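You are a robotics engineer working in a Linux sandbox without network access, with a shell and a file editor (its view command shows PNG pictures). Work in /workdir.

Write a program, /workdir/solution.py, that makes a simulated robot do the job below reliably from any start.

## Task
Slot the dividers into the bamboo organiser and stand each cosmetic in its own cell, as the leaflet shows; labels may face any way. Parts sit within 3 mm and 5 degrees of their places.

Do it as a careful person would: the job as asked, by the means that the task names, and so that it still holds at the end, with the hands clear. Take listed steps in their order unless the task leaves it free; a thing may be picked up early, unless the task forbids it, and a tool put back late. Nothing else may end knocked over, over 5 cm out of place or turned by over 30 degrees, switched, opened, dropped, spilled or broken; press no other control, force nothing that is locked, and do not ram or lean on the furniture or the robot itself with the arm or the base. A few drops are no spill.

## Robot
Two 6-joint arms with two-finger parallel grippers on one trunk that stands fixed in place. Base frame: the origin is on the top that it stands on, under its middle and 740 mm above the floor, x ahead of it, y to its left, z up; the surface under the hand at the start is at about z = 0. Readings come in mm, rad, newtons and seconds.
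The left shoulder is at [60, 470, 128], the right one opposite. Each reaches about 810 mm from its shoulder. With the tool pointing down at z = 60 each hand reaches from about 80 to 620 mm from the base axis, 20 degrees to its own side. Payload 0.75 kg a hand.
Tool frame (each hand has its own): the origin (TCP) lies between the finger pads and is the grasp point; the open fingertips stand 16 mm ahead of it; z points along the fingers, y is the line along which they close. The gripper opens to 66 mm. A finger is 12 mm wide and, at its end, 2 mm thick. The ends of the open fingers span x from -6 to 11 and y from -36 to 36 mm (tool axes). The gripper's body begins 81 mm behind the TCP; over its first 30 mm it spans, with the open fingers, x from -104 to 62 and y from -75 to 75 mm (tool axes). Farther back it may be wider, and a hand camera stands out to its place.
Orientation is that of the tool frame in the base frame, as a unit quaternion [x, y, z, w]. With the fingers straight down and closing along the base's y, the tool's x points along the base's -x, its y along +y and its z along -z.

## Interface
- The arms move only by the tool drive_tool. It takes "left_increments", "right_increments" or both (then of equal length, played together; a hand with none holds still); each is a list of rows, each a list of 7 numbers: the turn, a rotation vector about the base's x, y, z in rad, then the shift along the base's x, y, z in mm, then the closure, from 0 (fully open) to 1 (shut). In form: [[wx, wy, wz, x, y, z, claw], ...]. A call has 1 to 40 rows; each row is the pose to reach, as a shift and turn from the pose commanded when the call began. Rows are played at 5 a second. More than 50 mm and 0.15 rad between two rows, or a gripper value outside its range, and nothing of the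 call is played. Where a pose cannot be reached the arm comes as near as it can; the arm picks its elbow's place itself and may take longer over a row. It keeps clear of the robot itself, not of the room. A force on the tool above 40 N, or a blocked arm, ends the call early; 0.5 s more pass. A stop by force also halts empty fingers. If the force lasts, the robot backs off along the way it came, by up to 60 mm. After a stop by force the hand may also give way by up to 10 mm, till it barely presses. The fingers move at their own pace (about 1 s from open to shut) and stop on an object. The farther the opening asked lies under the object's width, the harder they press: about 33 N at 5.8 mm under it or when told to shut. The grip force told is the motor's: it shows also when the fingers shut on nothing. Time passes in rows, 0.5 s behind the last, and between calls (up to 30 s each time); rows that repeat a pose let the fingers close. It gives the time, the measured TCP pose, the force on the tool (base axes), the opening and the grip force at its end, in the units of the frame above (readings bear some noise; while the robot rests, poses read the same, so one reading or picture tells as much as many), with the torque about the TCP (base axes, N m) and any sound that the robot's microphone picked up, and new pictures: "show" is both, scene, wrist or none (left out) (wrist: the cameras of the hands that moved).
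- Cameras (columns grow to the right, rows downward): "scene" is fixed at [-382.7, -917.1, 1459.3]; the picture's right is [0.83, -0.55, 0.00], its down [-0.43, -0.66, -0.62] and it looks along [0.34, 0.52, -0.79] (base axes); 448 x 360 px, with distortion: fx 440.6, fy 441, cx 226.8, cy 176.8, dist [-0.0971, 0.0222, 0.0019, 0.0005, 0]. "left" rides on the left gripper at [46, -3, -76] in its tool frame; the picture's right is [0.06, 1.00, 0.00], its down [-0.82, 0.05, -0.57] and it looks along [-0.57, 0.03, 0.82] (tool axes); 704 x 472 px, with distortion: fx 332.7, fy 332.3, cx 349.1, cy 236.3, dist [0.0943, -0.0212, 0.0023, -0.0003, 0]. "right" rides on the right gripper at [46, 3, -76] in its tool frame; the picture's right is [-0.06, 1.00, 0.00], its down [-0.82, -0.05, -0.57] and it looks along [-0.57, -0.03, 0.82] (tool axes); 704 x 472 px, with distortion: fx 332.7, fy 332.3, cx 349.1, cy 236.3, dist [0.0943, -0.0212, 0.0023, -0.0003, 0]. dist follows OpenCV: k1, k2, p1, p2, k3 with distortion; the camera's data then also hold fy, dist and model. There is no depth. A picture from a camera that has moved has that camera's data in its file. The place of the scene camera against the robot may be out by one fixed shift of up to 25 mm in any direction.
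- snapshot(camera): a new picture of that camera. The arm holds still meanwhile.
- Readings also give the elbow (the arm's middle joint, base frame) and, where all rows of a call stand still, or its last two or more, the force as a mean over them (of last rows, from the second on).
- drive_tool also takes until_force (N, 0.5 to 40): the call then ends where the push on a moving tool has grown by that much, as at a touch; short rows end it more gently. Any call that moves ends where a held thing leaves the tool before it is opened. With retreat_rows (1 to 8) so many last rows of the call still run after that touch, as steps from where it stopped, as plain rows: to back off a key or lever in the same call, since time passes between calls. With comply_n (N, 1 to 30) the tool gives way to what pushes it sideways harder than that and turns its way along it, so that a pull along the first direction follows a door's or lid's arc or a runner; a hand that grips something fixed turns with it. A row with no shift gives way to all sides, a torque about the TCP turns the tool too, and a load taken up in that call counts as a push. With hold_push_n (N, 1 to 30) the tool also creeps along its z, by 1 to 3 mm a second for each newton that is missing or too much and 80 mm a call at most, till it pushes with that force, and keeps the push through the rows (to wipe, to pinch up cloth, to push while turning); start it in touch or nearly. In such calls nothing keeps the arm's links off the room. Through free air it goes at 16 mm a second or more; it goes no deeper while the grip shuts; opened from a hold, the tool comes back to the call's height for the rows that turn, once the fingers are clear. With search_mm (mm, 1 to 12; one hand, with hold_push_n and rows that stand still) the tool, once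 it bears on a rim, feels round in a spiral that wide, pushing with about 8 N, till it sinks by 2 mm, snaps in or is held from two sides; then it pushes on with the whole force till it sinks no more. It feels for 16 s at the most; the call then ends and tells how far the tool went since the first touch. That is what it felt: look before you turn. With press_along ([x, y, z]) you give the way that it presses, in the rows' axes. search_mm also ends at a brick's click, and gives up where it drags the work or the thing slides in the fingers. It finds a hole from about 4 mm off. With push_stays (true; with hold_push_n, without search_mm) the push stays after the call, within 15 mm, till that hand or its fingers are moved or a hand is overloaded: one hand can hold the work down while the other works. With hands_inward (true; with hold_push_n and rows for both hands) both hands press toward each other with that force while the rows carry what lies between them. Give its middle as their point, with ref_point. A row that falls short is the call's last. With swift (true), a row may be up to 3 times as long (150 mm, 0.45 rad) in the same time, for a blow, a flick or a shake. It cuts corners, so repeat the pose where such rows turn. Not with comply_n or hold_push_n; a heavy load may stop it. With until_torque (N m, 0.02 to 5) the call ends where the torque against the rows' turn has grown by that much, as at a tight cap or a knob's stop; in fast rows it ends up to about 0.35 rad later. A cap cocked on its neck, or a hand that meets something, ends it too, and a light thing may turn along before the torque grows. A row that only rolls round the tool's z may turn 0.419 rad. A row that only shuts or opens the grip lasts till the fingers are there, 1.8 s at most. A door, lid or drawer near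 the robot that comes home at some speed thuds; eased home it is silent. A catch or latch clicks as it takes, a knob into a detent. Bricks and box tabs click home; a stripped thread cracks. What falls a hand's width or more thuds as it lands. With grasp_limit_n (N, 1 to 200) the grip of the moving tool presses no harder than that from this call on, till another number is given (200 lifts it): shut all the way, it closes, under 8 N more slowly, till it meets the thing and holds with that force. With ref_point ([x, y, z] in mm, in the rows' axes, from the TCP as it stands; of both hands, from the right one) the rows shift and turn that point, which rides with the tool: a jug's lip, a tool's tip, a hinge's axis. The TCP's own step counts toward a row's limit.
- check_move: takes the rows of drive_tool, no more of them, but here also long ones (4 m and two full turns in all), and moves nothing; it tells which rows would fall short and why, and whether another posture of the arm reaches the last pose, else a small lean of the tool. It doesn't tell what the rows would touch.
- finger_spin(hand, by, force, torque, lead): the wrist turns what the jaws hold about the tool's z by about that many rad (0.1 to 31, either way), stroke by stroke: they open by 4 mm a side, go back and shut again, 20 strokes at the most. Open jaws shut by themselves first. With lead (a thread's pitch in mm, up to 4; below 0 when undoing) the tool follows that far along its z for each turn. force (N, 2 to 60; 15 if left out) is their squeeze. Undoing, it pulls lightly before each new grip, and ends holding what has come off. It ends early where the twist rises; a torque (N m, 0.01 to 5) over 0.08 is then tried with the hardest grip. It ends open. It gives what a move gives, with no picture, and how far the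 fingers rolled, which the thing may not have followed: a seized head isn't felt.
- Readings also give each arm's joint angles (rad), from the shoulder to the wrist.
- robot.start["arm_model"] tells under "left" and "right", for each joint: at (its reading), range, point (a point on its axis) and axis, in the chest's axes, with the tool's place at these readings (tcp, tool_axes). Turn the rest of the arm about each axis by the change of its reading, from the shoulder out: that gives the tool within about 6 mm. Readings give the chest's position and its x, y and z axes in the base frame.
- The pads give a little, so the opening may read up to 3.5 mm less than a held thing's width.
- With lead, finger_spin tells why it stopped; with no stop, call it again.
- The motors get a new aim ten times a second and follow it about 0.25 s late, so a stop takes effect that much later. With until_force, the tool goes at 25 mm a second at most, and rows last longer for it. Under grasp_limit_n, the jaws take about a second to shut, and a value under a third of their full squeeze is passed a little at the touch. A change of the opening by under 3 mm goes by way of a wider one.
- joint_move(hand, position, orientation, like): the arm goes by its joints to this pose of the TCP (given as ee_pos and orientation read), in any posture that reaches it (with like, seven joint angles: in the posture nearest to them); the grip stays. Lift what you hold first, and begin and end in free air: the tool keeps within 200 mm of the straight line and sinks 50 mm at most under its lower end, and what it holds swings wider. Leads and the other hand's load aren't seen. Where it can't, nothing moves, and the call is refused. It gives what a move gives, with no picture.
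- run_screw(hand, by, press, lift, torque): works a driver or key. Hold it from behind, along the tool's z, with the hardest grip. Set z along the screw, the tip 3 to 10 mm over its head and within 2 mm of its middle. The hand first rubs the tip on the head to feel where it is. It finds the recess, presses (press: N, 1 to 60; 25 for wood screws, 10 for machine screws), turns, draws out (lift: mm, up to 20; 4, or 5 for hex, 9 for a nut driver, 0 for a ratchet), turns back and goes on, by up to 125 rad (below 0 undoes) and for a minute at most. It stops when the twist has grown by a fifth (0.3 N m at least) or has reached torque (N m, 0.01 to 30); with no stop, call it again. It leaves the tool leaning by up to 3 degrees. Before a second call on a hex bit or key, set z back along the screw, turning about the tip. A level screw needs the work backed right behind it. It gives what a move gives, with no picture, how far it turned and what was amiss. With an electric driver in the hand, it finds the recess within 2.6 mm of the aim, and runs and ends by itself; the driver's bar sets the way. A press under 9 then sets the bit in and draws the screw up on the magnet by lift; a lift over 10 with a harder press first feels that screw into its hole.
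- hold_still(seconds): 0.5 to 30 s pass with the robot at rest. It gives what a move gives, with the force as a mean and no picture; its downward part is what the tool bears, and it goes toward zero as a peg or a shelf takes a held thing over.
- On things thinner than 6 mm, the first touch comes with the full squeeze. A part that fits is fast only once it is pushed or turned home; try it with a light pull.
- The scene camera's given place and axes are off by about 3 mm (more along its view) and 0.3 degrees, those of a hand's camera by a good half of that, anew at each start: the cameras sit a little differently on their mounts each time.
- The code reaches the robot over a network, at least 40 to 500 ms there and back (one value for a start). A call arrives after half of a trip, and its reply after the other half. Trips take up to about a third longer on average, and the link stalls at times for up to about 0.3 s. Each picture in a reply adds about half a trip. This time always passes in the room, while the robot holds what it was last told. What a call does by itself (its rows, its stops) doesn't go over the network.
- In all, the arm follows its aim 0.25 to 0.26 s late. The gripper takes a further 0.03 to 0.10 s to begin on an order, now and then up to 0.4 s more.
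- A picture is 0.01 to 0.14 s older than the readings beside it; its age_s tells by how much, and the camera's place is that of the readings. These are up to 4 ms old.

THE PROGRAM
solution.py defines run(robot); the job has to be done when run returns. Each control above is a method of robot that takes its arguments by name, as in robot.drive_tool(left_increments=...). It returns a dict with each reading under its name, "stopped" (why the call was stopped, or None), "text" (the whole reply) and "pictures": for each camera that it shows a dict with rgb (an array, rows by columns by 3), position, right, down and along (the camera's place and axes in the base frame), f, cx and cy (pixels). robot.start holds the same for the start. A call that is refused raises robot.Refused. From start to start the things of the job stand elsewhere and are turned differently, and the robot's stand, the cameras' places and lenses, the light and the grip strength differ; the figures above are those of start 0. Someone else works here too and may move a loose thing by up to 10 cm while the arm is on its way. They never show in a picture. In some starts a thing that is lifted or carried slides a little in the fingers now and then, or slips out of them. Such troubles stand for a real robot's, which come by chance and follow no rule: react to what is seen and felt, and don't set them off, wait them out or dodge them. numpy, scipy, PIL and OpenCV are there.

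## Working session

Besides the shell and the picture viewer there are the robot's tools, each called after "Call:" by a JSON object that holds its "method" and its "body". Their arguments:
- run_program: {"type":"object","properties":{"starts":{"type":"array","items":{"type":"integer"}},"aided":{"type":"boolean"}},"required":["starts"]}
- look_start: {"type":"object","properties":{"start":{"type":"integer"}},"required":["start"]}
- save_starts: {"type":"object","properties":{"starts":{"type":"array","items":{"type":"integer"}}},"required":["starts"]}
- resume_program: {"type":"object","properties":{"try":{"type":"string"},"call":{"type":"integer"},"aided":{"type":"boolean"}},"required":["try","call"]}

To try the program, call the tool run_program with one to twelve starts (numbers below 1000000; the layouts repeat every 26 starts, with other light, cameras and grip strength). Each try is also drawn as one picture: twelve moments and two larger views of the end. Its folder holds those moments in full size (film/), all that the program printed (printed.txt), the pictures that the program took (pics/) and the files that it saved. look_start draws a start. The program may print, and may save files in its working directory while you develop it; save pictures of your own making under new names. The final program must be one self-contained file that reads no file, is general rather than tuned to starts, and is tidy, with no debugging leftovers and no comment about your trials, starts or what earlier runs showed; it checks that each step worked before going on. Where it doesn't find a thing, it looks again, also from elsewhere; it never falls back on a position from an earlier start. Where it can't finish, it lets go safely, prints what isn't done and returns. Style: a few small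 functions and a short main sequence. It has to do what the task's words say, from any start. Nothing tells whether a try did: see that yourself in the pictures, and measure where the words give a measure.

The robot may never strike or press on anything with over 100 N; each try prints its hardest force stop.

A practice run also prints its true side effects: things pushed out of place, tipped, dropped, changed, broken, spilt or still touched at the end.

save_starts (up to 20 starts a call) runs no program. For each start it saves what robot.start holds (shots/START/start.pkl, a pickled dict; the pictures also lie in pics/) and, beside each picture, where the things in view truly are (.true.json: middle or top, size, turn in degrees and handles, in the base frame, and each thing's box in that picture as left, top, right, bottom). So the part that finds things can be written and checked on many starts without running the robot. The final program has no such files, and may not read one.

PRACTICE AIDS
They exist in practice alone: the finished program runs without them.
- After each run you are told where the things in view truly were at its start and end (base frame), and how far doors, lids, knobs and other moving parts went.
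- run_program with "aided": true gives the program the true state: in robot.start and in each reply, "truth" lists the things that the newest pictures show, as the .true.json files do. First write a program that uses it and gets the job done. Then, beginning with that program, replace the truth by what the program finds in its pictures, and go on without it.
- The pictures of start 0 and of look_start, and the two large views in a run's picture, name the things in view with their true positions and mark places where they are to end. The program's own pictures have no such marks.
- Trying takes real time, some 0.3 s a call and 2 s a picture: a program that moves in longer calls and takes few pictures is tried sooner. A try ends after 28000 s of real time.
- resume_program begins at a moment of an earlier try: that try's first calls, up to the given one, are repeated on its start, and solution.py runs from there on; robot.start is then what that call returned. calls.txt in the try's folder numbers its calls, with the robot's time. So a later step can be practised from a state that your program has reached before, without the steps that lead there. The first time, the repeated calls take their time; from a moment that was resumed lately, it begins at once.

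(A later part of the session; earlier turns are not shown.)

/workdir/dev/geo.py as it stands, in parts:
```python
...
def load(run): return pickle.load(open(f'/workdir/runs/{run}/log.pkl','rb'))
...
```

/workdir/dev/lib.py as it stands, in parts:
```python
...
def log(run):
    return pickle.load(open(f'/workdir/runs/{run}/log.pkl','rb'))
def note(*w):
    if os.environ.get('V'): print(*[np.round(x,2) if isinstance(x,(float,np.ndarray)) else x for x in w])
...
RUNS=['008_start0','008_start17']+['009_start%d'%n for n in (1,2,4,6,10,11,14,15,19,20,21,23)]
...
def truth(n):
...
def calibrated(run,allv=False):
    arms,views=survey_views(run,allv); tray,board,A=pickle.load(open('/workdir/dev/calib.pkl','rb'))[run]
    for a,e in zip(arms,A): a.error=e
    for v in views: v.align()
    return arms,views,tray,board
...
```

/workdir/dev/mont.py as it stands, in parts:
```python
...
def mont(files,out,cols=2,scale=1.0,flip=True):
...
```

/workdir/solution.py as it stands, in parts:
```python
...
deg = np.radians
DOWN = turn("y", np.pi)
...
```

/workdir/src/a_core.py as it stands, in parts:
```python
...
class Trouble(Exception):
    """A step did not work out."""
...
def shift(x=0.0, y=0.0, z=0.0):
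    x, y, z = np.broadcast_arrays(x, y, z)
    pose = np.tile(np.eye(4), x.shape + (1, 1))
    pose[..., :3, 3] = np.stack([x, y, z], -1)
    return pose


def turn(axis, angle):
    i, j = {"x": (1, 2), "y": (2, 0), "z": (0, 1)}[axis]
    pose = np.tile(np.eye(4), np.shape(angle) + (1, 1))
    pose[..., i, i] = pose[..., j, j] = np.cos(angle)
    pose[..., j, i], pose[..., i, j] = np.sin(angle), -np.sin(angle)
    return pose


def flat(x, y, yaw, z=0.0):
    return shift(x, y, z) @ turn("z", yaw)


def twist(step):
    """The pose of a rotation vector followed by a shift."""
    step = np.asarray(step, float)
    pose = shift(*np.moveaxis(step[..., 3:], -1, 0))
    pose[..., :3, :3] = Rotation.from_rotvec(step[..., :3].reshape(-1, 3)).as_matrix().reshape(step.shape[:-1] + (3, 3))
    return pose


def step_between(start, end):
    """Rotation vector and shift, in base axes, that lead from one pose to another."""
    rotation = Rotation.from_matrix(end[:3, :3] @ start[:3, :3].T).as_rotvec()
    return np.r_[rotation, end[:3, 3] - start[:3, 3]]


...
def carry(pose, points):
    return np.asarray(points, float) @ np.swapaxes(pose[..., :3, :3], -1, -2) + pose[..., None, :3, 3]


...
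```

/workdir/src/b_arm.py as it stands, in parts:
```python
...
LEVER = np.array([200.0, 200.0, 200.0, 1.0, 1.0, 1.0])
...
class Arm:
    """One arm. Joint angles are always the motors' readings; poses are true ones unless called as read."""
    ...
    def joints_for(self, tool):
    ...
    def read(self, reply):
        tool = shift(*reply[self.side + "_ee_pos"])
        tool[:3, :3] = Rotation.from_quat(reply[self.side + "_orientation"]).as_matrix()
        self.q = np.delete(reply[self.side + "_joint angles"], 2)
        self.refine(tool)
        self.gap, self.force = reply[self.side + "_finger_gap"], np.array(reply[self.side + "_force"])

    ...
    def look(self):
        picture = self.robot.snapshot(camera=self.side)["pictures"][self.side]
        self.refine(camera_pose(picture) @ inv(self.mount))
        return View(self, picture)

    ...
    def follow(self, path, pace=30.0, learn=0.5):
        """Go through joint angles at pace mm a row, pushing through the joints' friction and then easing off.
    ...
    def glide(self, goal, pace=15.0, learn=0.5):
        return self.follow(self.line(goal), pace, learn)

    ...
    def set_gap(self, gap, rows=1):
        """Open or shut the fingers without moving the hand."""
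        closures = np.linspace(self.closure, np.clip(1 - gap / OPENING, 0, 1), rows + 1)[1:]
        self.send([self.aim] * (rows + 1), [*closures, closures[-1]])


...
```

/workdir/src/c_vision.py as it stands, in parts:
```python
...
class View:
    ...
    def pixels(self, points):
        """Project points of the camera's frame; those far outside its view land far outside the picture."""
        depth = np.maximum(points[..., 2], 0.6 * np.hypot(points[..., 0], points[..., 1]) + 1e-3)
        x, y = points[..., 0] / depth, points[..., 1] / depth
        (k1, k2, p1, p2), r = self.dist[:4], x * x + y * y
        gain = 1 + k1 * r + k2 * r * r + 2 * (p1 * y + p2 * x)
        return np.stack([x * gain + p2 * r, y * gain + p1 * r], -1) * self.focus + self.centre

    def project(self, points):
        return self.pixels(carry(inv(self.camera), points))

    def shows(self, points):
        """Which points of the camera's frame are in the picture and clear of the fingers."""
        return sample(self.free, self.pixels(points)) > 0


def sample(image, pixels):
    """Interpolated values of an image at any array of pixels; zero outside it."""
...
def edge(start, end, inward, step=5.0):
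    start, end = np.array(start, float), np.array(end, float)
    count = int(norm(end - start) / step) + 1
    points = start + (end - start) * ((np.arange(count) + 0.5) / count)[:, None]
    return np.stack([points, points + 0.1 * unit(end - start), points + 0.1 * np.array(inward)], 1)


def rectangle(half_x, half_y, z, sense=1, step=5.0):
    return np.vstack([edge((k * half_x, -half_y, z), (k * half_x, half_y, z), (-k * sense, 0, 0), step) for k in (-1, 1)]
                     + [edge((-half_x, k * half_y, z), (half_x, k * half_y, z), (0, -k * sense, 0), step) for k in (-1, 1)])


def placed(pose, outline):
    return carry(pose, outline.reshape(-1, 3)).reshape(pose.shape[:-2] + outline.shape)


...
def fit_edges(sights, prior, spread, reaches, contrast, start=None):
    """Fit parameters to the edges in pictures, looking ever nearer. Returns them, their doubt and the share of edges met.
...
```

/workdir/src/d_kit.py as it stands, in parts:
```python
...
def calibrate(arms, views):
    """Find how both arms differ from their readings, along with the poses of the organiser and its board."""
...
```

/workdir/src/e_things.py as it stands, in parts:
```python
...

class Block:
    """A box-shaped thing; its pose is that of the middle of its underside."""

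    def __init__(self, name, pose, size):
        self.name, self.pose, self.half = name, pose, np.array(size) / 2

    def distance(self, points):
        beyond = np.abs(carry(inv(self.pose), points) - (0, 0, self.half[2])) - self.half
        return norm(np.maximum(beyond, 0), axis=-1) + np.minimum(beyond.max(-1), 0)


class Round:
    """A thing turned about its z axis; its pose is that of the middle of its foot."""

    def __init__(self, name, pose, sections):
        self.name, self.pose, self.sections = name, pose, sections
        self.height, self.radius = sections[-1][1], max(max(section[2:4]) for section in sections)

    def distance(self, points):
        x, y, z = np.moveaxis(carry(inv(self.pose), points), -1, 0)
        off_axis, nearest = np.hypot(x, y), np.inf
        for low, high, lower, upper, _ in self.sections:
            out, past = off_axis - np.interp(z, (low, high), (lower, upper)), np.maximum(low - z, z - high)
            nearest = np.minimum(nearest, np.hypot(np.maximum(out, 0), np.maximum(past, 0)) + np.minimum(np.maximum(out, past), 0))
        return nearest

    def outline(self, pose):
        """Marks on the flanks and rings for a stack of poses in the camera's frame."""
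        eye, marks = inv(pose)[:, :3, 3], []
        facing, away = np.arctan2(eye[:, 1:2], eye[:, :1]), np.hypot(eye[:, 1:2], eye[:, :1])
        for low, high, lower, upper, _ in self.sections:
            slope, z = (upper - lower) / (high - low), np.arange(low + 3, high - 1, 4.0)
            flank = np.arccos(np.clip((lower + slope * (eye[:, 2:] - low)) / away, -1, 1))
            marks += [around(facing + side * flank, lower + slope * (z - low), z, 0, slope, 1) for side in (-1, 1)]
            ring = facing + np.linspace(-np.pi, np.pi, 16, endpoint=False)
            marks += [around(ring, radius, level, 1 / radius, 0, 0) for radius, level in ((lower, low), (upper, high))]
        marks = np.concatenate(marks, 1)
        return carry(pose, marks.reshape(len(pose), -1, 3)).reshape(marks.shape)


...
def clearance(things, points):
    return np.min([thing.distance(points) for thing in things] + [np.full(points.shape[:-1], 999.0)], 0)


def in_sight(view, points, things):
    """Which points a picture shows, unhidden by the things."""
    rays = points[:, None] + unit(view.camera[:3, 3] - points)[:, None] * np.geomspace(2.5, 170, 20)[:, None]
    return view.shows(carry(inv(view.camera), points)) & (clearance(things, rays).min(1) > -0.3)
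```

```bash
cd /workdir && cat dev/lib.py dev/wrap.py dev/build.py dev/m_survey.py dev/t22.py dev/t16.py dev/mont.py
```

```text
import glob,sys,pickle,json,os
sys.path.insert(0,'/workdir/dev')
for _f in sorted(glob.glob('/workdir/src/[a-y]_*.py')): exec(compile(open(_f).read(),_f,'exec'))
np.set_printoptions(precision=2,suppress=True,linewidth=200)
class Fake:
    def __init__(s,start): s.start=start
def shot(n): return pickle.load(open(f'/workdir/shots/{n}/start.pkl','rb'))
def unpack(r):
    r=dict(r); r['pictures']={k:{**p,'rgb':cv2.imdecode(p['rgb'],1)} for k,p in r['pictures'].items()}; return r
def log(run):
    return pickle.load(open(f'/workdir/runs/{run}/log.pkl','rb'))
def note(*w):
    if os.environ.get('V'): print(*[np.round(x,2) if isinstance(x,(float,np.ndarray)) else x for x in w])
class End(Exception): pass
class Replay:
    class Refused(Exception): pass
    def __init__(s,run):
        d=log(run); s.start=unpack(d['start']); s.calls=d['calls']; s.n=0
    def __getattr__(s,name):
        def call(**k):
            if s.n>=len(s.calls): raise End
            nm,a,r=s.calls[s.n]; s.n+=1
            assert nm==name,(s.n,nm,name)
            return unpack(r)
        return call
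RUNS=['008_start0','008_start17']+['009_start%d'%n for n in (1,2,4,6,10,11,14,15,19,20,21,23)]
def survey_views(run,allv=False):
    d=log(run); F=Fake(unpack(d['start'])); arms=[Arm(F,s) for s in('left','right')]; views=[]
    for nm,a,r in d['calls']:
        if nm=='snapshot':
            A=arms[a['camera']=='right']; F.snapshot=lambda camera,r=r:unpack(r); views.append(A.look())
        else:
            for A in arms: A.read(r)
    if run.startswith('008') and not allv: views=views[:7]+views[13:22]
    return arms,views
def truth(n):
    out={}
    for m in (n%26,n%26+26):
      for f in glob.glob(f'/workdir/shots/{m}/pics/*.true.json'):
        if m!=n%26 and n<26: continue
        for t in json.load(open(f))['things']:
            if 'divider' in t['name']: out.setdefault('dividers',set()).add(tuple(t['centre']))
            else: out[t['name']]=t
    return out
def calibrated(run,allv=False):
    arms,views=survey_views(run,allv); tray,board,A=pickle.load(open('/workdir/dev/calib.pkl','rb'))[run]
    for a,e in zip(arms,A): a.error=e
    for v in views: v.align()
    return arms,views,tray,board
NAMES=['primer bottle','face mist','lip gloss','kabuki brush','red lipstick','pink lipstick','orange lipstick','blush stick','blue nail varnish','green nail varnish','yellow nail varnish']
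def true_tray(n):
    d=min(truth(n)['dividers']); return flat(295+50*round((d[0]+92-295)/50),d[1]-245,0) if len(truth(n)['dividers'])<5 and (d[0]-203)%50==0 or len(truth(n)['dividers'])==5 else None
def rectified(v,O,U,W,ur,wr,S,grid=10,gam=.7):
    u=np.arange(ur[0],ur[1],1/S); w=np.arange(wr[1],wr[0],-1/S); P=np.array(O)+u[None,:,None]*np.array(U)+w[:,None,None]*np.array(W)
    im=cv2.remap(np.uint8(255*(v.rgb[:,:,::-1]/255)**gam),v.project(P.reshape(-1,3)).reshape(len(w),len(u),2).astype(np.float32),None,cv2.INTER_CUBIC); ov=im.copy()
    if grid:
      for a in range(int(np.ceil(ur[0]/grid))*grid,ur[1],grid):
        x=int(round((a-ur[0])*S)); cv2.line(ov,(x,0),(x,im.shape[0]),(0,255,255))
      for a in range(int(np.ceil(wr[0]/grid))*grid,wr[1],grid):
        y=int(round((wr[1]-a)*S)); cv2.line(ov,(0,y),(im.shape[1],y),(0,255,255)); cv2.putText(im,str(a),(0,y+3),0,.33,(0,255,0))
    return cv2.addWeighted(im,.8,ov,.2,0)


# ---------------------------------------------------------------- development log
import pickle as _pickle, time as _time, traceback as _traceback
_run = run


def _packed(reply):
    out = dict(reply)
    out["pictures"] = {k: {**p, "rgb": cv2.imencode(".png", p["rgb"])[1]} for k, p in (reply.get("pictures") or {}).items()}
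    return out


class _Logged:
    def __init__(self, robot):
        self._robot, self.start, self.Refused, self.calls = robot, robot.start, robot.Refused, []

    def __getattr__(self, name):
        def call(**args):
            reply = getattr(self._robot, name)(**args)
            self.calls.append((name, args, _packed(reply)))
            return reply
        return call


_NOTES = []


def note(*words):
    _NOTES.append("[%d] " % len(_LOG.calls) + " ".join(np.array2string(w, precision=2, suppress_small=True, max_line_width=250) if isinstance(w, np.ndarray) else "%.2f" % w if isinstance(w, float) else str(w) for w in words))


def run(robot):
    global _LOG
    _LOG = _Logged(robot)
    began = _time.process_time(), _time.time()
    try:
        _run(_LOG)
    except Exception:
        _NOTES.append(_traceback.format_exc())
        print(_traceback.format_exc()[-900:])
    finally:
        print("calls %d pics %d cpu %.0f real %.0f" % (len(_LOG.calls), sum(len(c[2]["pictures"]) for c in _LOG.calls), _time.process_time() - began[0], _time.time() - began[1]))
        _pickle.dump(dict(start=_packed(robot.start), calls=_LOG.calls), open("log.pkl", "wb"))
        open("notes.txt", "w").write("\n".join(_NOTES) + "\n")
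"""build.py [main file] [--final]: concatenate the modules into solution.py"""
import sys,glob,re
args=[a for a in sys.argv[1:] if a[0]!='-']
files=sorted(glob.glob('/workdir/src/[a-y]_*.py'))+[args[0] if args else '/workdir/src/z_main.py']
text='\n\n\n'.join(open(f).read().strip('\n') for f in files)+'\n'
if '--final' in sys.argv: text=re.sub(r'(?m)^ *note\(.*\n','',text)
else: text+=open('/workdir/dev/wrap.py').read()
compile(text,'solution.py','exec'); open('/workdir/solution.py','w').write(text); print(len(text.splitlines()),'lines')
SURVEY = {
    "left": [(130, 140, 260, -30, 10), (150, 90, 230, -105, 0), (120, 185, 230, -15, 0), (180, 150, 250, 55, 0),
             (470, 300, 220, -105, 0), (420, 280, 260, -165, 10), (430, 80, 280, 180, 25)],
    "right": [(130, -170, 240, 30, 10), (140, -150, 220, 90, 5), (100, -210, 220, -30, 0), (440, -110, 280, -90, 15),
              (390, -70, 230, -45, 5), (150, -340, 270, 45, 10), (460, -410, 230, 75, 0), (430, -340, 280, 120, 10), (350, -400, 230, 150, 5)]}


def stance(x, y, z, yaw, tilt):
    return flat(x, y, deg(yaw), z) @ turn("y", deg(tilt)) @ DOWN


def run(robot):
    left, right = arms = [Arm(robot, side) for side in ("left", "right")]
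    def park(arm):
        arm.follow([arm.joints_for(stance(330, -400 * arm.sign, 280, 0, 0))], 35, 0)
    park(right)
    for arm in arms:
        for k, view in enumerate(SURVEY[arm.side]):
            note(arm.side, k, arm.follow([arm.joints_for(stance(*view))], 35, 0) * LEVER)
            robot.snapshot(camera=arm.side)
        if FINGERS:
            arm.follow([arm.joints_for(stance(430, -40 * arm.sign, 240, 0, 5))], 35, 0)
            for gap in (66, 50, 35, 22, 12, 4):
                arm.set_gap(gap, 3)
                robot.snapshot(camera=arm.side)
            arm.set_gap(66)
        park(arm)
FINGERS = False
from lib import *
KEY=dict(zip(NAMES,COSMETICS)); data={}
for run in RUNS:
    n=int(run.split('start')[1]); arms,views,tray,board=calibrated(run); T=truth(n); G=tray@inv(true_tray(n))
    things={KEY[k]:Round(KEY[k],G@shift(*t['centre'][:2],t['foot_top_z'][0]),COSMETICS[KEY[k]]) for k,t in T.items() if k in KEY and not t['tilt']}
    allt=list(things.values())+[Block('tray',tray@shift(z=8),(144,188,40))]; out=[]
    for name,th in things.items():
        S=[]
        for v in views:
            m=th.outline((inv(v.camera)@th.pose)[None])[0]; ok=in_sight(v,carry(v.camera,m[:,0]),allt)
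            if ok.sum()>10: S.append((v,lambda p,v=v,th=th:th.outline(inv(v.camera)@th.pose@shift(*p.T)),np.arange(3),lambda P,ok=ok:ok))
        p,d,sh=fit_edges(S,np.zeros(3),[3,3,1],(4,3,2,2),any_change); out.append(np.r_[p,len(S),sh.mean()]); th.pose=th.pose@shift(p[0],p[1],0)
        for v,o,u,s in S:
            m=o(np.zeros((1,3)))[0]; nrm,miss,w=find_edges(v,m,3,any_change)
            px=((v.pixels(m[:,2])-v.pixels(m[:,0]))*nrm).sum(1)*10; loc=carry(inv(th.pose)@v.camera,m[:,0]); dz=((v.pixels(m[:,0]+(inv(v.camera)@th.pose)[:3,2])-v.pixels(m[:,0]))*nrm).sum(1)
            data.setdefault(name.split()[-1],[]).append(np.c_[miss,w*s(0),px,dz,loc[:,2],np.hypot(loc[:,0],loc[:,1])])
    out=np.array(out); print(run,out.mean(0),out.std(0),out.min(0)[3:])
    pickle.dump({k:t.pose for k,t in things.items()},open(f'/tmp/{run}.poses','wb'))
for k,D in data.items():
    D=np.array(D); print(k); i=0
    for low,high,lo,up,c in next(v for n,v in COSMETICS.items() if n.endswith(k)):
        nz=len(np.arange(low+3,high-1,4.)); F=np.concatenate([D[:,i:i+nz],D[:,i+nz:i+2*nz]]); i+=2*nz
        print('  flank',c,np.array([np.median((F[:,j,5]-F[:,j,0]/F[:,j,2])[F[:,j,1]>.3]) for j in range(nz)]).round(1))
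        for z,r in((low,lo),(high,up)):
            R=D[:,i:i+16].reshape(-1,6); i+=16; R=R[R[:,1]>.3]
            if len(R)<30: continue
            f=least_squares(lambda x:R[:,0]+x[0]*R[:,2]-x[1]*R[:,3],[0,0],loss='cauchy',f_scale=.5); print('    ring',z,r,'->',round(z+f.x[1],1),round(r+f.x[0],1),len(R),'in %.2f'%(abs(f.fun)<.7).mean())
from lib import *
import time
res={}; X=[]
for run in RUNS:
    arms,views=survey_views(run); t=time.time(); tray,board=calibrate(arms,views); O=np.vstack([placed(tray,TRAY_OUTLINE),placed(board,BOARD_OUTLINE)]); M=[];FM=[]
    for v in views:
        m=placed(inv(v.camera),O); n,miss,w=find_edges(v,m[v.shows(m[:,0])],2,woodiness); f=finger_sight(v,0); _,fm,fw=find_edges(v,f[1](v.arm.error[18:]),3,woodiness); FM.append(np.median(abs(fm[fw>.2]))); M.append(np.median(abs(miss[w>.3])) if (w>.3).any() else 0)
    print(run,'%.1fs'%(time.time()-t),tray[:2,3],(inv(tray)@board)[:2,3],'miss %.2f %.2f'%(np.mean(M),np.max(M)),'fing %.2f'%np.max(FM),*[(a.error[12:]*np.tile([57.3]*3+[1]*3,2)).round(1)[[0,1,3,4,5,9,10,11]] for a in arms])
    res[run]=(tray,board,[a.error for a in arms]); X+=[a.error for a in arms]
pickle.dump(res,open('calib.pkl','wb'))
X=np.array(X)*np.r_[[57.3]*6,np.tile([57.3]*3+[1]*3,3)]; print(X.mean(0)); print(X.std(0))
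import sys,cv2,numpy as np,os
def mont(files,out,cols=2,scale=1.0,flip=True):
    ims=[]
    for f in files:
        im=cv2.imread(f) if isinstance(f,str) else f
        if flip and im.shape[1]==704: im=im[::-1,::-1].copy()
        if im.shape[:2]!=(472,704) and isinstance(f,str): im=cv2.resize(im,(704,472))
        if scale!=1: im=cv2.resize(im,None,fx=scale,fy=scale,interpolation=cv2.INTER_AREA if scale<1 else cv2.INTER_CUBIC)
        if isinstance(f,str): cv2.putText(im,os.path.basename(f),(5,18),0,0.55,(0,255,255),1)
        ims.append(im)
    while len(ims)%cols: ims.append(np.zeros_like(ims[0]))
    cv2.imwrite(out,np.vstack([np.hstack(ims[i:i+cols]) for i in range(0,len(ims),cols)]))
if __name__=='__main__':
    mont(sys.argv[4:],sys.argv[1],int(sys.argv[2]),float(sys.argv[3]))
```

View /workdir/start0/pics/000_scene.png

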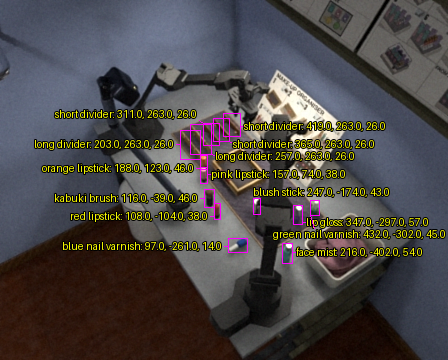

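```bash
cd /workdir && cat > dev/u1.py <<'E'
from lib import *
from mont import mont
arms,views,tray,board=calibrated('009_start15')
mont([np.uint8(v.rgb[:,:,::-1]) for v in views],'/workdir/v/all15.png',4,0.6)
print(json.dumps(truth(15),default=list)[:2500])
E
cd dev && python u1.py; ls ../runs/009_start15 | head -20
```

```text
{"dividers": [[415.0, 263.0, 26.0], [469.0, 263.0, 26.0], [361.0, 263.0, 26.0], [253.0, 263.0, 26.0], [307.0, 263.0, 26.0]], "primer bottle": {"name": "primer bottle", "centre": [386.0, -219.0, 58.0], "size": [32.0, 32.0, 100.0], "yaw": -46.0, "tilt": 0, "foot_top_z": [8.0, 108.0], "box": [-21, 93, 5, 139]}, "face mist": {"name": "face mist", "centre": [488.0, -94.0, 62.0], "size": [30.0, 30.0, 108.0], "yaw": -140.0, "tilt": 0, "foot_top_z": [8.0, 116.0]}, "lip gloss": {"name": "lip gloss", "centre": [397.0, -297.0, 57.0], "size": [22.0, 22.0, 98.0], "yaw": -90.0, "tilt": 0, "foot_top_z": [8.0, 106.0]}, "kabuki brush": {"name": "kabuki brush", "centre": [489.0, 162.0, 54.0], "size": [34.0, 34.0, 91.0], "yaw": 157.0, "tilt": 0, "foot_top_z": [8.0, 99.0], "box": [425, 215, 484, 297]}, "red lipstick": {"name": "red lipstick", "centre": [121.0, -271.0, 38.0], "size": [22.0, 22.0, 76.0], "yaw": 111.0, "tilt": 0, "foot_top_z": [0.0, 76.0]}, "pink lipstick": {"name": "pink lipstick", "centre": [174.0, 77.0, 11.0], "size": [22.0, 22.0, 76.0], "yaw": 90.0, "tilt": 90, "foot_top_z": [-2.0, 24.0]}, "blush stick": {"name": "blush stick", "centre": [276.0, -387.0, 14.0], "size": [29.0, 29.0, 70.0], "yaw": 179.0, "tilt": 90, "foot_top_z": [-2.0, 31.0]}, "blue nail varnish": {"name": "blue nail varnish", "centre": [571.0, -283.0, 37.0], "size": [30.0, 30.0, 74.0], "yaw": -141.0, "tilt": 0, "foot_top_z": [0.0, 74.0], "box": [-21, 292, 37, 335]}, "green nail varnish":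 {"name": "green nail varnish", "centre": [227.0, -20.0, 45.0], "size": [30.0, 30.0, 74.0], "yaw": -101.0, "tilt": 0, "foot_top_z": [8.0, 82.0]}, "yellow nail varnish": {"name": "yellow nail varnish", "centre": [492.0, -326.0, 45.0], "size": [30.0, 30.0, 74.0], "yaw": 20.0, "tilt": 0, "foot_top_z": [8.0, 82.0]}, "bamboo organiser": {"name": "bamboo organiser", "centre": [345.0, 18.0, 28.0], "size": [188.0, 144.0, 40.0], "yaw": -90.0, "tilt": 0, "foot_top_z": [8.0, 48.0], "box": [104, -9, 430, 179]}}
calls.txt
film
film.png
log.pkl
notes.txt
pics
printed.txt
solution.py
```

View /workdir/v/all15.png

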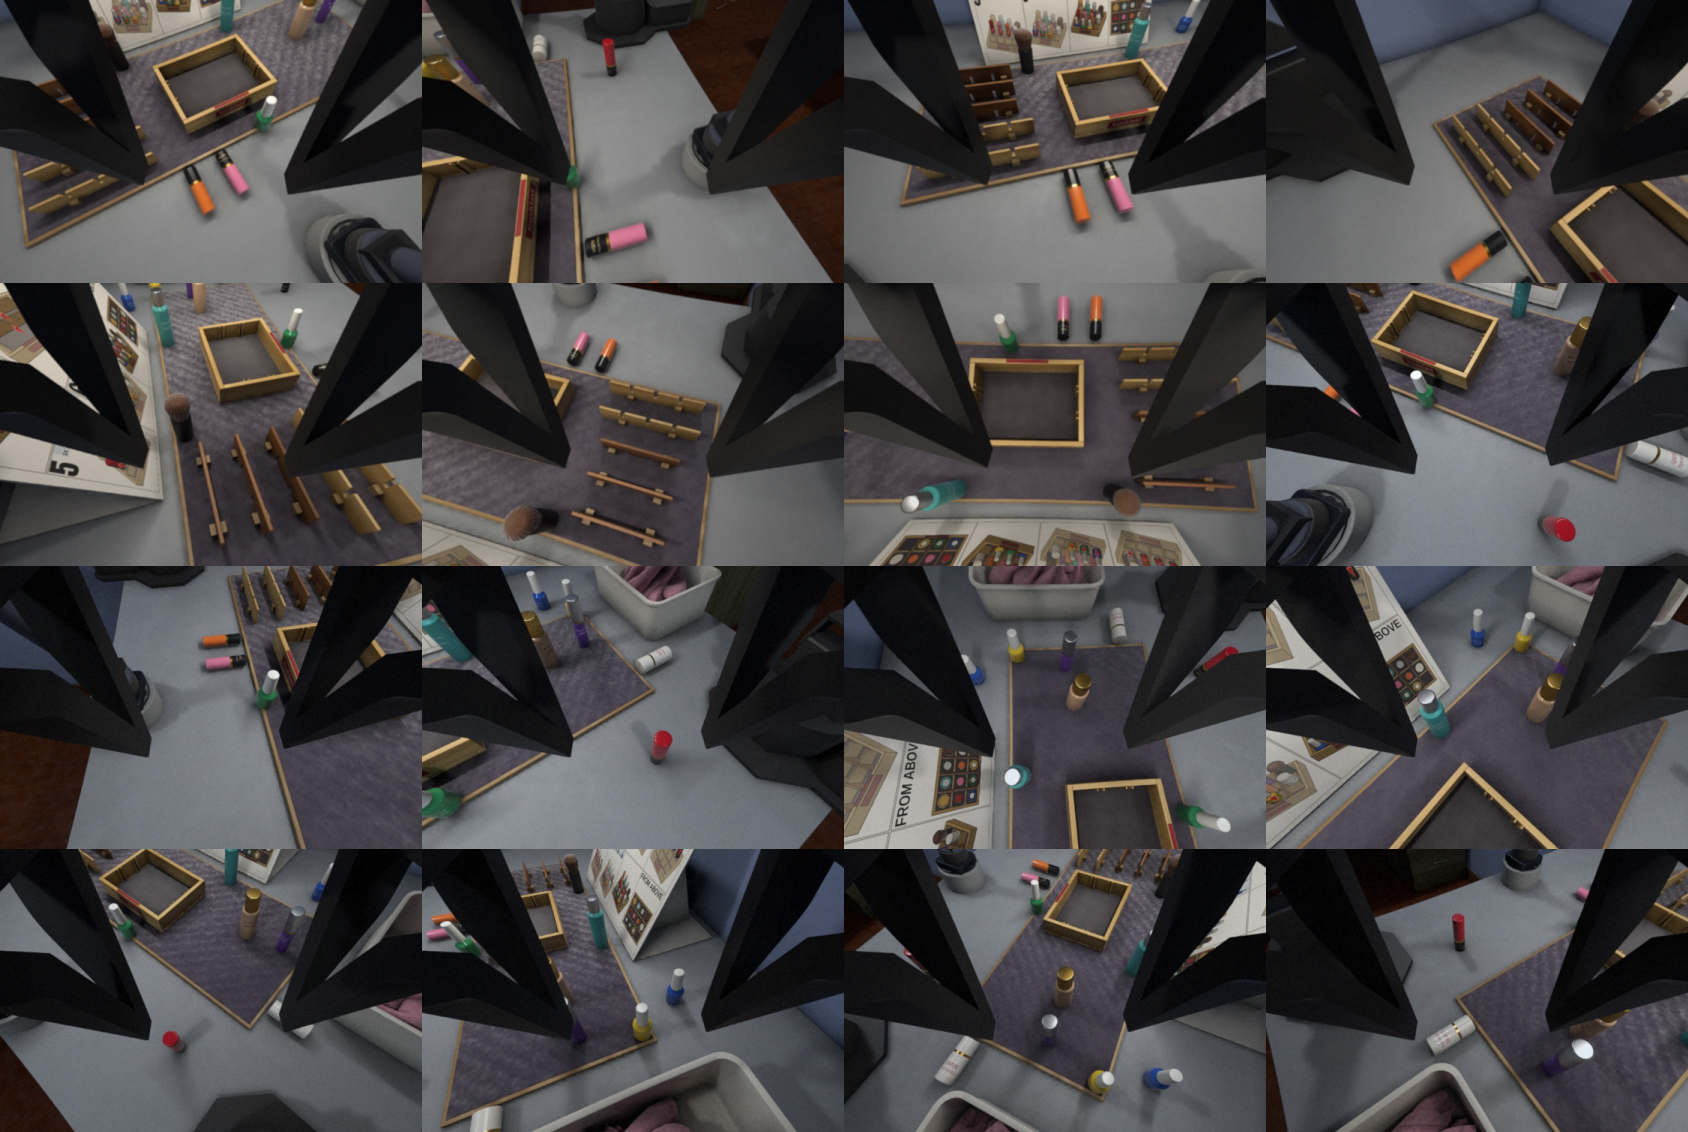

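```bash
cd /workdir && cat > dev/u2.py <<'E'
from lib import *
from mont import mont
def tints(view,board):
    logs=np.log(view.rgb+8); F=np.dstack([logs[...,0]-logs[...,1],logs[...,2]-logs[...,1],logs.mean(2)])
    x,y=np.mgrid[-300:200:10,-420:420:10].reshape(2,-1); felt=(abs(x)<140)&(abs(y)<360)
    P=carry(inv(view.camera)@board,np.c_[x,y,8*felt]); ok=view.shows(P)
    usual=np.where(felt[:,None],(.06,.13,4.72),(-.03,.06,5.21)); D=(sample(F,view.pixels(P))-usual)
    view.dbg=(np.median(D[ok&felt],0),np.median(D[ok&~felt],0),(ok&felt).sum(),(ok&~felt).sum())
    return F-np.median(D[ok],0).astype(np.float32)
ims=[]
for run in RUNS:
    arms,views,tray,board=calibrated(run)
    g=np.stack(np.broadcast_arrays(np.arange(-150,150,1.)[None],np.arange(-120,370,1.)[:,None],40.),-1); P=carry(board,g); S=0;N=0
    for v in views:
        F=tints(v,board); px=v.project(P); ok=sample(v.free,px); w=np.clip((F[...,0]-F[...,1]-.1)/.3,0,1); S=S+sample(w,px)*ok; N=N+ok*1.
    if run in RUNS[:2]:
        for v in views: print(*v.dbg)
    ims.append(np.uint8(255*(S/(N+.01))**3))
mont(ims,'/workdir/v/carve.png',7,0.75)
E
cd dev && python u2.py
```

```text
[ 0.03 -0.11 -0.18] [ 0.03 -0.07 -0.26] 1272 1007
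[ 0.02 -0.12 -0.28] [ 0.03 -0.07 -0.4 ] 619 1015
[ 0.04 -0.14 -0.36] [ 0.03 -0.07 -0.37] 892 899
[ 0.04 -0.1  -0.4 ] [ 0.02 -0.06 -0.33] 805 627
[ 0.01 -0.13 -0.06] [ 0.03 -0.08 -0.29] 1624 1014
[ 0.04 -0.07 -0.46] [ 0.03 -0.07 -0.38] 823 1181
[ 0.04 -0.09 -0.33] [ 0.03 -0.07 -0.29] 904 892
[-0.   -0.08 -0.3 ] [ 0.01 -0.06 -0.39] 1230 862
[ 0.   -0.08 -0.37] [ 0.   -0.05 -0.39] 1058 1136
[-0.01 -0.06 -0.36] [ 0.   -0.06 -0.54] 662 703
[ 0.   -0.04 -0.38] [ 0.   -0.05 -0.4 ] 655 490
[ 0.   -0.04 -0.43] [ 0.01 -0.06 -0.39] 539 320
[-0.   -0.07 -0.34] [ 0.   -0.06 -0.42] 1306 684
[-0.01 -0.08 -0.08] [ 0.01 -0.07 -0.32] 837 560
[ 0.   -0.06 -0.26] [ 0.   -0.05 -0.37] 1304 741
[-0.   -0.03 -0.45] [ 0.   -0.05 -0.5 ] 388 988
[-0.01 -0.09 -0.19] [ 0.   -0.06 -0.24] 1302 1060
[-0.01 -0.12 -0.25] [-0.   -0.06 -0.27] 464 986
[ 0.01 -0.15 -0.28] [ 0.   -0.06 -0.23] 972 1027
[ 0.01 -0.11 -0.55] [-0.   -0.05 -0.41] 714 636
[-0.02 -0.12 -0.19] [ 0.01 -0.06 -0.26] 1700 924
[ 0.   -0.05 -0.42] [-0.   -0.06 -0.29] 846 1044
[ 0.   -0.06 -0.37] [ 0.   -0.06 -0.31] 1013 1015
[-0.03 -0.07 -0.09] [-0.02 -0.03 -0.19] 1116 814
[-0.02 -0.05 -0.1 ] [-0.02 -0.02 -0.08] 770 997
[-0.04 -0.03 -0.16] [-0.02 -0.03 -0.23] 451 812
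[-0.02 -0.   -0.24] [-0.02 -0.03 -0.26] 795 658
[-0.02 -0.01 -0.24] [-0.01 -0.03 -0.33] 717 435
[-0.03 -0.04 -0.15] [-0.02 -0.03 -0.24] 1272 698
[-0.03 -0.07 -0.14] [-0.01 -0.04 -0.26] 1176 692
[-0.02 -0.04 -0.19] [-0.02 -0.03 -0.24] 1393 878
[-0.02 -0.   -0.23] [-0.02 -0.03 -0.22] 412 895
```

View /workdir/v/carve.png

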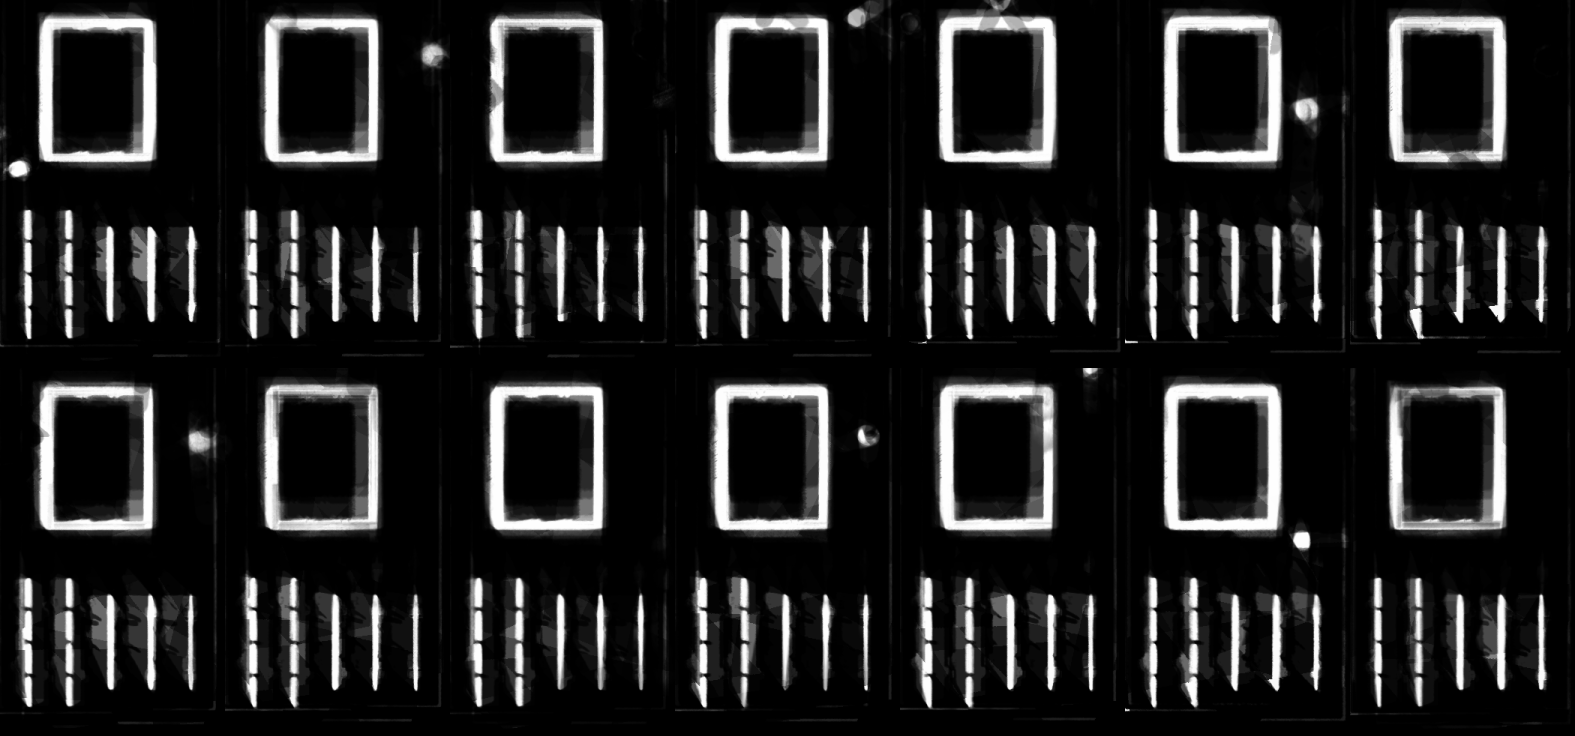

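```bash
cd /workdir && python - <<'E'
s=open('src/e_things.py').read()
old=s[s.index('class Block:'):s.index('class Round:')]
new='''class Block:
    """A box-shaped thing; its pose is that of the middle of its underside."""

    def __init__(self, name, pose, size, marks=None):
        self.name, self.pose, self.half, self.height, self.marks = name, pose, np.array(size) / 2, size[2], marks

    def distance(self, points):
        beyond = np.abs(carry(inv(self.pose), points) - (0, 0, self.half[2])) - self.half
        return norm(np.maximum(beyond, 0), axis=-1) + np.minimum(beyond.max(-1), 0)

    def outline(self, pose):
        return placed(pose, self.marks)


def divider(kind, pose):
    """A divider that runs along its x axis. The long ones are slotted from above, the short ones from below."""
    length, slots, mouth = (171, (-44, 0, 44), 36) if kind == "long" else (127, (-22, 22), 0)
    marks = [rectangle(length / 2, 2, z, step=4) for z in (0, 36)]
    marks = [part[np.abs(part[:, 0, :1] - slots).min(1) > 4] for part in marks]
    for y in (-2, 2):
        marks += [edge((x, y, 0), (x, y, 36), (-x, 0, 0), 3) for x in (-length / 2, length / 2)]
        marks += [edge((x + k, y, 18), (x + k, y, mouth), (k, 0, 0), 4) for x in slots for k in (-2.4, 2.4)]
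    return Block(kind + " divider", pose, (length, 4, 36), np.vstack(marks))


'''
s=s.replace(old,new)
s+='''

def refit(thing, views, others, spread, reaches=(4, 3, 2, 2), frame=None):
    """Fit a thing's pose to its edges, turning it about frame. Returns the share of them met in each picture."""
    frame = shift(*(thing.pose @ shift(z=thing.height / 2))[:3, 3]) if frame is None else frame
    seat = inv(frame) @ thing.pose

    def sight(view):
        marks = thing.outline((inv(view.camera) @ thing.pose)[None])[0]
        seen = in_sight(view, carry(view.camera, marks[:, 0]), [thing, *others])
        return view, lambda p: thing.outline(inv(view.camera) @ frame @ twist(p) @ seat), np.arange(6), lambda _: seen

    sights = [one for one in map(sight, views) if one[3](None).sum() > 10]
    if not sights:
        return np.zeros(1)
    step, doubt, shares = fit_edges(sights, np.zeros(6), np.array(spread) + 1e-6, reaches, any_change)
    note("refit", thing.name, step * [57.3, 57.3, 57.3, 1, 1, 1], doubt * [57.3, 57.3, 57.3, 1, 1, 1], shares)
    thing.pose = frame @ twist(step) @ seat
    return shares
'''
open('src/e_things.py','w').write(s)
open('src/f_find.py','w').write('''# ---------------------------------------------------------------- finding things

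def tints(view, board):
    """Redness, blueness and brightness of a picture, balanced on the felt and the table."""
    logs = np.log(view.rgb + 8)
    raw = np.dstack([logs[..., 0] - logs[..., 1], logs[..., 2] - logs[..., 1], logs.mean(2)])
    x, y = np.mgrid[-300:200:8, -420:420:8].reshape(2, -1)
    felt = (np.abs(x) < 140) & (np.abs(y) < 360)
    ground = carry(inv(view.camera) @ board, np.c_[x, y, FELT * felt])
    cast = sample(raw, view.pixels(ground)) - np.where(felt[:, None], (0.06, 0.13, 4.72), (-0.03, 0.08, 5.21))
    return raw - np.median(cast[view.shows(ground)], 0).astype(np.float32)


def find_dividers(views, board, others):
    """The dividers that stand on the board, the long ones first."""
    across, along = np.arange(-150, 150.0), np.arange(-370, 370.0)
    grid = carry(board, np.stack(np.broadcast_arrays(across, along[:, None], FELT + 32), -1))
    wood, seen = 0, 0.5
    for view in views:
        pixels = view.project(grid)
        warmth = np.clip((view.tints[..., 0] - view.tints[..., 1] - 0.1) / 0.3, 0, 1)
        wood, seen = wood + sample(warmth * view.free, pixels), seen + sample(view.free, pixels)
    wood, found = np.float32((wood / seen) ** 3 * (clearance(others, grid) > 15)), []
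    for kind, length in [("long", 171)] * 2 + [("short", 127)] * 3:
        score = 1.3 * cv2.blur(wood, (5, length)) - 0.3 * cv2.blur(wood, (5, length + 30))
        row, column = np.unravel_index(score.argmax(), score.shape)
        wood[:, max(column - 15, 0):column + 16] = 0
        found.append(divider(kind, board @ flat(across[column], along[row], deg(90), FELT)))
        note("divider", kind, across[column], along[row], score.max())
    for thing in found:
        if refit(thing, views, found + others, (0, 0, 0.02, 2, 5, 0), (6, 4, 3, 2, 2)).mean() < 0.35:
            raise Trouble(f"a {thing.name} is not to be seen")
    return found
''')
E
cat > dev/u3.py <<'E'
from lib import *
import time
for run in RUNS:
    arms,views,tray,board=calibrated(run); t=time.time()
    for v in views: v.tints=tints(v,board)
    D=find_dividers(views,board,[Block('tray',tray@shift(z=8),(144,188,40))])
    print(run,'%.1f'%(time.time()-t),*[np.r_[(inv(tray)@d.pose)[:2,3],np.degrees(np.arctan2(*(inv(tray)@d.pose)[[1,0],0]))-90].round(1) for d in D])
E
cd dev && python u3.py; V=1 python u3.py | head -12
```

```text
008_start0 0.8 [-92.1 245.2  -0. ] [-38.2 245.1  -0. ] [ 70.  245.1  -0.1] [ 15.9 245.3  -0.1] [124.1 245.   -0. ]
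008_start17 0.7 [-92.1 245.    0. ] [-38.2 245.    0.1] [ 15.9 245.3  -0. ] [ 70.  245.3  -0. ] [124.1 245.5  -0.1]
009_start1 0.7 [-92.1 245.   -0.1] [-38.1 245.2  -0.1] [ 15.9 245.   -0.1] [ 69.9 244.9  -0.1] [124.  245.   -0.2]
009_start2 0.7 [-91.9 245.1  -0. ] [-38.  245.1   0. ] [ 70.1 245.   -0.1] [ 16.  245.3  -0.1] [124.1 244.9  -0.1]
009_start4 0.7 [-92.1 245.2  -0. ] [-38.  245.3  -0. ] [ 16.  245.1  -0. ] [ 70.1 245.4  -0.1] [124.1 245.4  -0.1]
009_start6 0.7 [-92.  245.4  -0. ] [-38.  245.3  -0. ] [ 70.1 245.5  -0.1] [ 16.  245.3  -0. ] [124.2 245.6  -0. ]
009_start10 0.7 [-92.  245.4  -0.1] [-38.  245.4  -0. ] [ 16.1 245.3  -0.1] [ 70.1 245.2  -0. ] [124.1 245.1   0. ]
009_start11 0.8 [-92.1 245.1  -0. ] [-38.  245.1   0. ] [ 70.1 245.3  -0.1] [ 16.  245.3  -0. ] [124.1 245.4  -0.2]
009_start14 0.7 [-91.9 245.4  -0.1] [-38.1 245.5   0. ] [ 15.8 245.6   0. ] [ 70.  245.1   0.1] [124.2 245.2  -0.2]
009_start15 0.8 [-92.  245.2  -0. ] [-38.1 245.2   0. ] [ 16.  245.5  -0.1] [ 70.1 245.3  -0.1] [124.3 245.1  -0.2]
009_start19 0.7 [-92.1 245.3   0. ] [-38.1 245.3   0. ] [ 70.  245.3  -0. ] [ 16.  245.4  -0. ] [124.1 245.5  -0.1]
009_start20 0.9 [-92.1 245.2   0. ] [-38.  245.3   0. ] [ 16.  245.2  -0.1] [ 70.1 245.5   0.1] [124.1 245.2  -0.1]
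009_start21 0.8 [-92.1 245.3  -0. ] [-38.1 245.2  -0. ] [ 15.9 245.6  -0. ] [124.2 245.9  -0. ] [ 70.1 245.6   0. ]
009_start23 0.8 [-92.  245.1  -0. ] [-38.1 245.1  -0. ] [ 15.8 245.2  -0. ] [ 69.9 245.2  -0. ] [123.9 245.2  -0. ]
divider long -113.0 245.0 0.7411384
divider long -59.0 245.0 0.67859185
divider short 50.0 245.0 0.7692081
divider short -4.0 245.0 0.7408261
divider short 105.0 245.0 0.6783513
refit long divider [-0.   -0.   -0.04  0.93  0.17  0.  ] [0.   0.   0.04 0.04 0.07 0.  ] [0.88 0.9  0.86 0.72 0.88 0.75 0.66]
refit long divider [-0.    0.    0.    0.91  0.13  0.  ] [0.   0.   0.04 0.04 0.06 0.  ] [0.85 0.91 0.86 0.83 0.93 0.79 0.76 0.42]
refit short divider [-0.   -0.   -0.11  0.08  0.11  0.  ] [0.   0.   0.08 0.06 0.1  0.  ] [0.78 0.85 0.76 0.76 0.56 0.52 0.5 ]
refit short divider [-0.    0.   -0.09 -0.    0.29  0.  ] [0.   0.   0.07 0.06 0.08 0.  ] [0.69 0.86 0.78 0.81 0.83 0.74 0.6  0.54 0.37 0.31]
refit short divider [-0.   -0.   -0.03 -0.8   0.04 -0.  ] [0.   0.   0.08 0.06 0.13 0.  ] [0.66 0.55 0.66 0.62 0.43 0.67 0.41]
008_start0 0.8 [-92.1 245.2  -0. ] [-38.2 245.1  -0. ] [ 70.  245.1  -0.1] [ 15.9 245.3  -0.1] [124.1 245.   -0. ]
divider long -113.0 245.0 0.69249725
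```

```bash
cd /workdir && python - <<'E'
s=open('dev/wrap.py').read()
s=s.replace('''        self._robot, self.start, self.Refused, self.calls = robot, robot.start, robot.Refused, []
''','''        self._robot, self.start, self.Refused, self.calls, self.old = robot, robot.start, robot.Refused, [], []
        if RESUME:
            past = _pickle.load(open("/workdir/runs/%s/log.pkl" % RESUME[0], "rb"))
            self.start, self.old = _unpacked(past["start"]), past["calls"][:RESUME[1]]
''')
s=s.replace('''            reply = getattr(self._robot, name)(**args)
''','''            if len(self.calls) < len(self.old):
                old = self.old[len(self.calls)]
                assert old[0] == name, ("replay differs", len(self.calls), old[0], name)
                self.calls.append(old)
                return _unpacked(old[2])
            reply = getattr(self._robot, name)(**args)
''')
s=s.replace('''class _Logged:''','''def _unpacked(reply):
    return {**reply, "pictures": {k: {**p, "rgb": cv2.imdecode(p["rgb"], 1)} for k, p in reply["pictures"].items()}}


class _Logged:''')
open('dev/wrap.py','w').write(s)
s=open('dev/build.py').read()
s=s.replace("else: text+=open('/workdir/dev/wrap.py').read()","""else:
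    res=[a[9:].split(':') for a in sys.argv if a.startswith('--resume=')]
    text+='RESUME = %r\\n'%((res[0][0],int(res[0][1])) if res else None,)+open('/workdir/dev/wrap.py').read()""")
open('dev/build.py','w').write(s)
E
cat > dev/m_div.py <<'E'
SURVEY = {
    "left": [(130, 140, 260, -30, 10), (120, 185, 230, -15, 0), (180, 150, 250, 55, 0),
             (470, 300, 220, -105, 0), (420, 280, 260, -165, 10), (430, 80, 280, 180, 25)],
    "right": [(440, -110, 280, -90, 15), (390, -70, 230, -45, 5), (150, -340, 270, 45, 10), (130, -170, 240, 30, 10)]}


def stance(x, y, z, yaw, tilt):
    return flat(x, y, deg(yaw), z) @ turn("y", deg(tilt)) @ DOWN

def off(goal, arm):
    return step_between(goal, arm.tool) * [57.3, 57.3, 57.3, 1, 1, 1]

def settle(arm, goal, within=0.4, tries=8):
    for k in range(tries):
        note("  settle", off(goal, arm), arm.force)
        if norm(step_between(goal, arm.tool) * LEVER * [0.4, 0.4, 0.4, 1, 1, 1]) < within:
            return
        arm.glide(goal)

def run(robot):
    left, right = arms = [Arm(robot, side) for side in ("left", "right")]
    def park(arm):
        arm.follow([arm.joints_for(stance(330, -400 * arm.sign, 280, 0, 0))], 35, 0)
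    park(right)
    views = []
    for arm in arms:
        for k, view in enumerate(SURVEY[arm.side]):
            arm.follow([arm.joints_for(stance(*view))], 35, 0)
            views.append(arm.look())
        if arm is left: park(arm)
    tray, board = calibrate(arms, views)
    for v in views: v.tints = tints(v, board)
    box = Block("tray", tray @ shift(z=FELT), (144, 188, 40))
    D = find_dividers(views, board, [box])
    right.follow([right.joints_for(stance(150, -150, 200, 35, 25))], 35, 0)
    arm = left
    for k, d in enumerate(D[:2]):
        grip = shift(22, 0, 28) @ DOWN @ shift(x=-3)
        goal = tray @ flat(22 - 44 * k, 0, deg(90), FLOOR)
        arm.follow([arm.joints_for(shift(z=130) @ d.pose @ grip)], 35, 0)
        arm.glide(shift(z=50) @ d.pose @ grip, 25)
        v = arm.look()
        refit(d, [v], D, (0, 0, 0.01, 2, 2, 1))
        arm.set_gap(24, 3)
        arm.glide(d.pose @ grip)
        settle(arm, d.pose @ grip, 0.8)
        arm.set_gap(0, 3)
        note("gripped", arm.gap, off(d.pose @ grip, arm), arm.force)
        held = inv(arm.tool) @ d.pose
        arm.glide(shift(z=25) @ arm.tool, 8)
        note("lifted", arm.gap, arm.force)
        arm.glide(shift(z=110) @ arm.tool, 25)
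        arm.look()
        grip = inv(held)
        arm.follow([arm.joints_for(shift(z=130) @ goal @ grip)], 30, 0)
        arm.glide(shift(z=40) @ goal @ grip, 20)
        settle(arm, shift(z=40) @ goal @ grip)
        arm.look()
        v = right.look()
        d.pose = arm.tool @ held
        refit(d, [v], [], (0.02, 0.02, 0.02, 2, 2, 2))
        for z in (34, 28, 20, 10, 0, -5):
            arm.glide(shift(z=z) @ goal @ grip, 4, 0)
            note("down", z, off(goal @ grip, arm), arm.force)
        right.look()
        arm.glide(arm.tool, 4, 0)
        arm.set_gap(20, 3)
        arm.glide(shift(z=60) @ arm.tool, 15)
        arm.set_gap(66, 2)
        v = arm.look()
        d.pose = goal
        refit(d, [v, right.look()], [], (0.02, 0.02, 0.02, 2, 2, 5), (7, 5, 3, 2))
        arm.glide(shift(z=70) @ arm.tool, 25)
E
python dev/build.py dev/m_div.py
```

```text
689 lines
```

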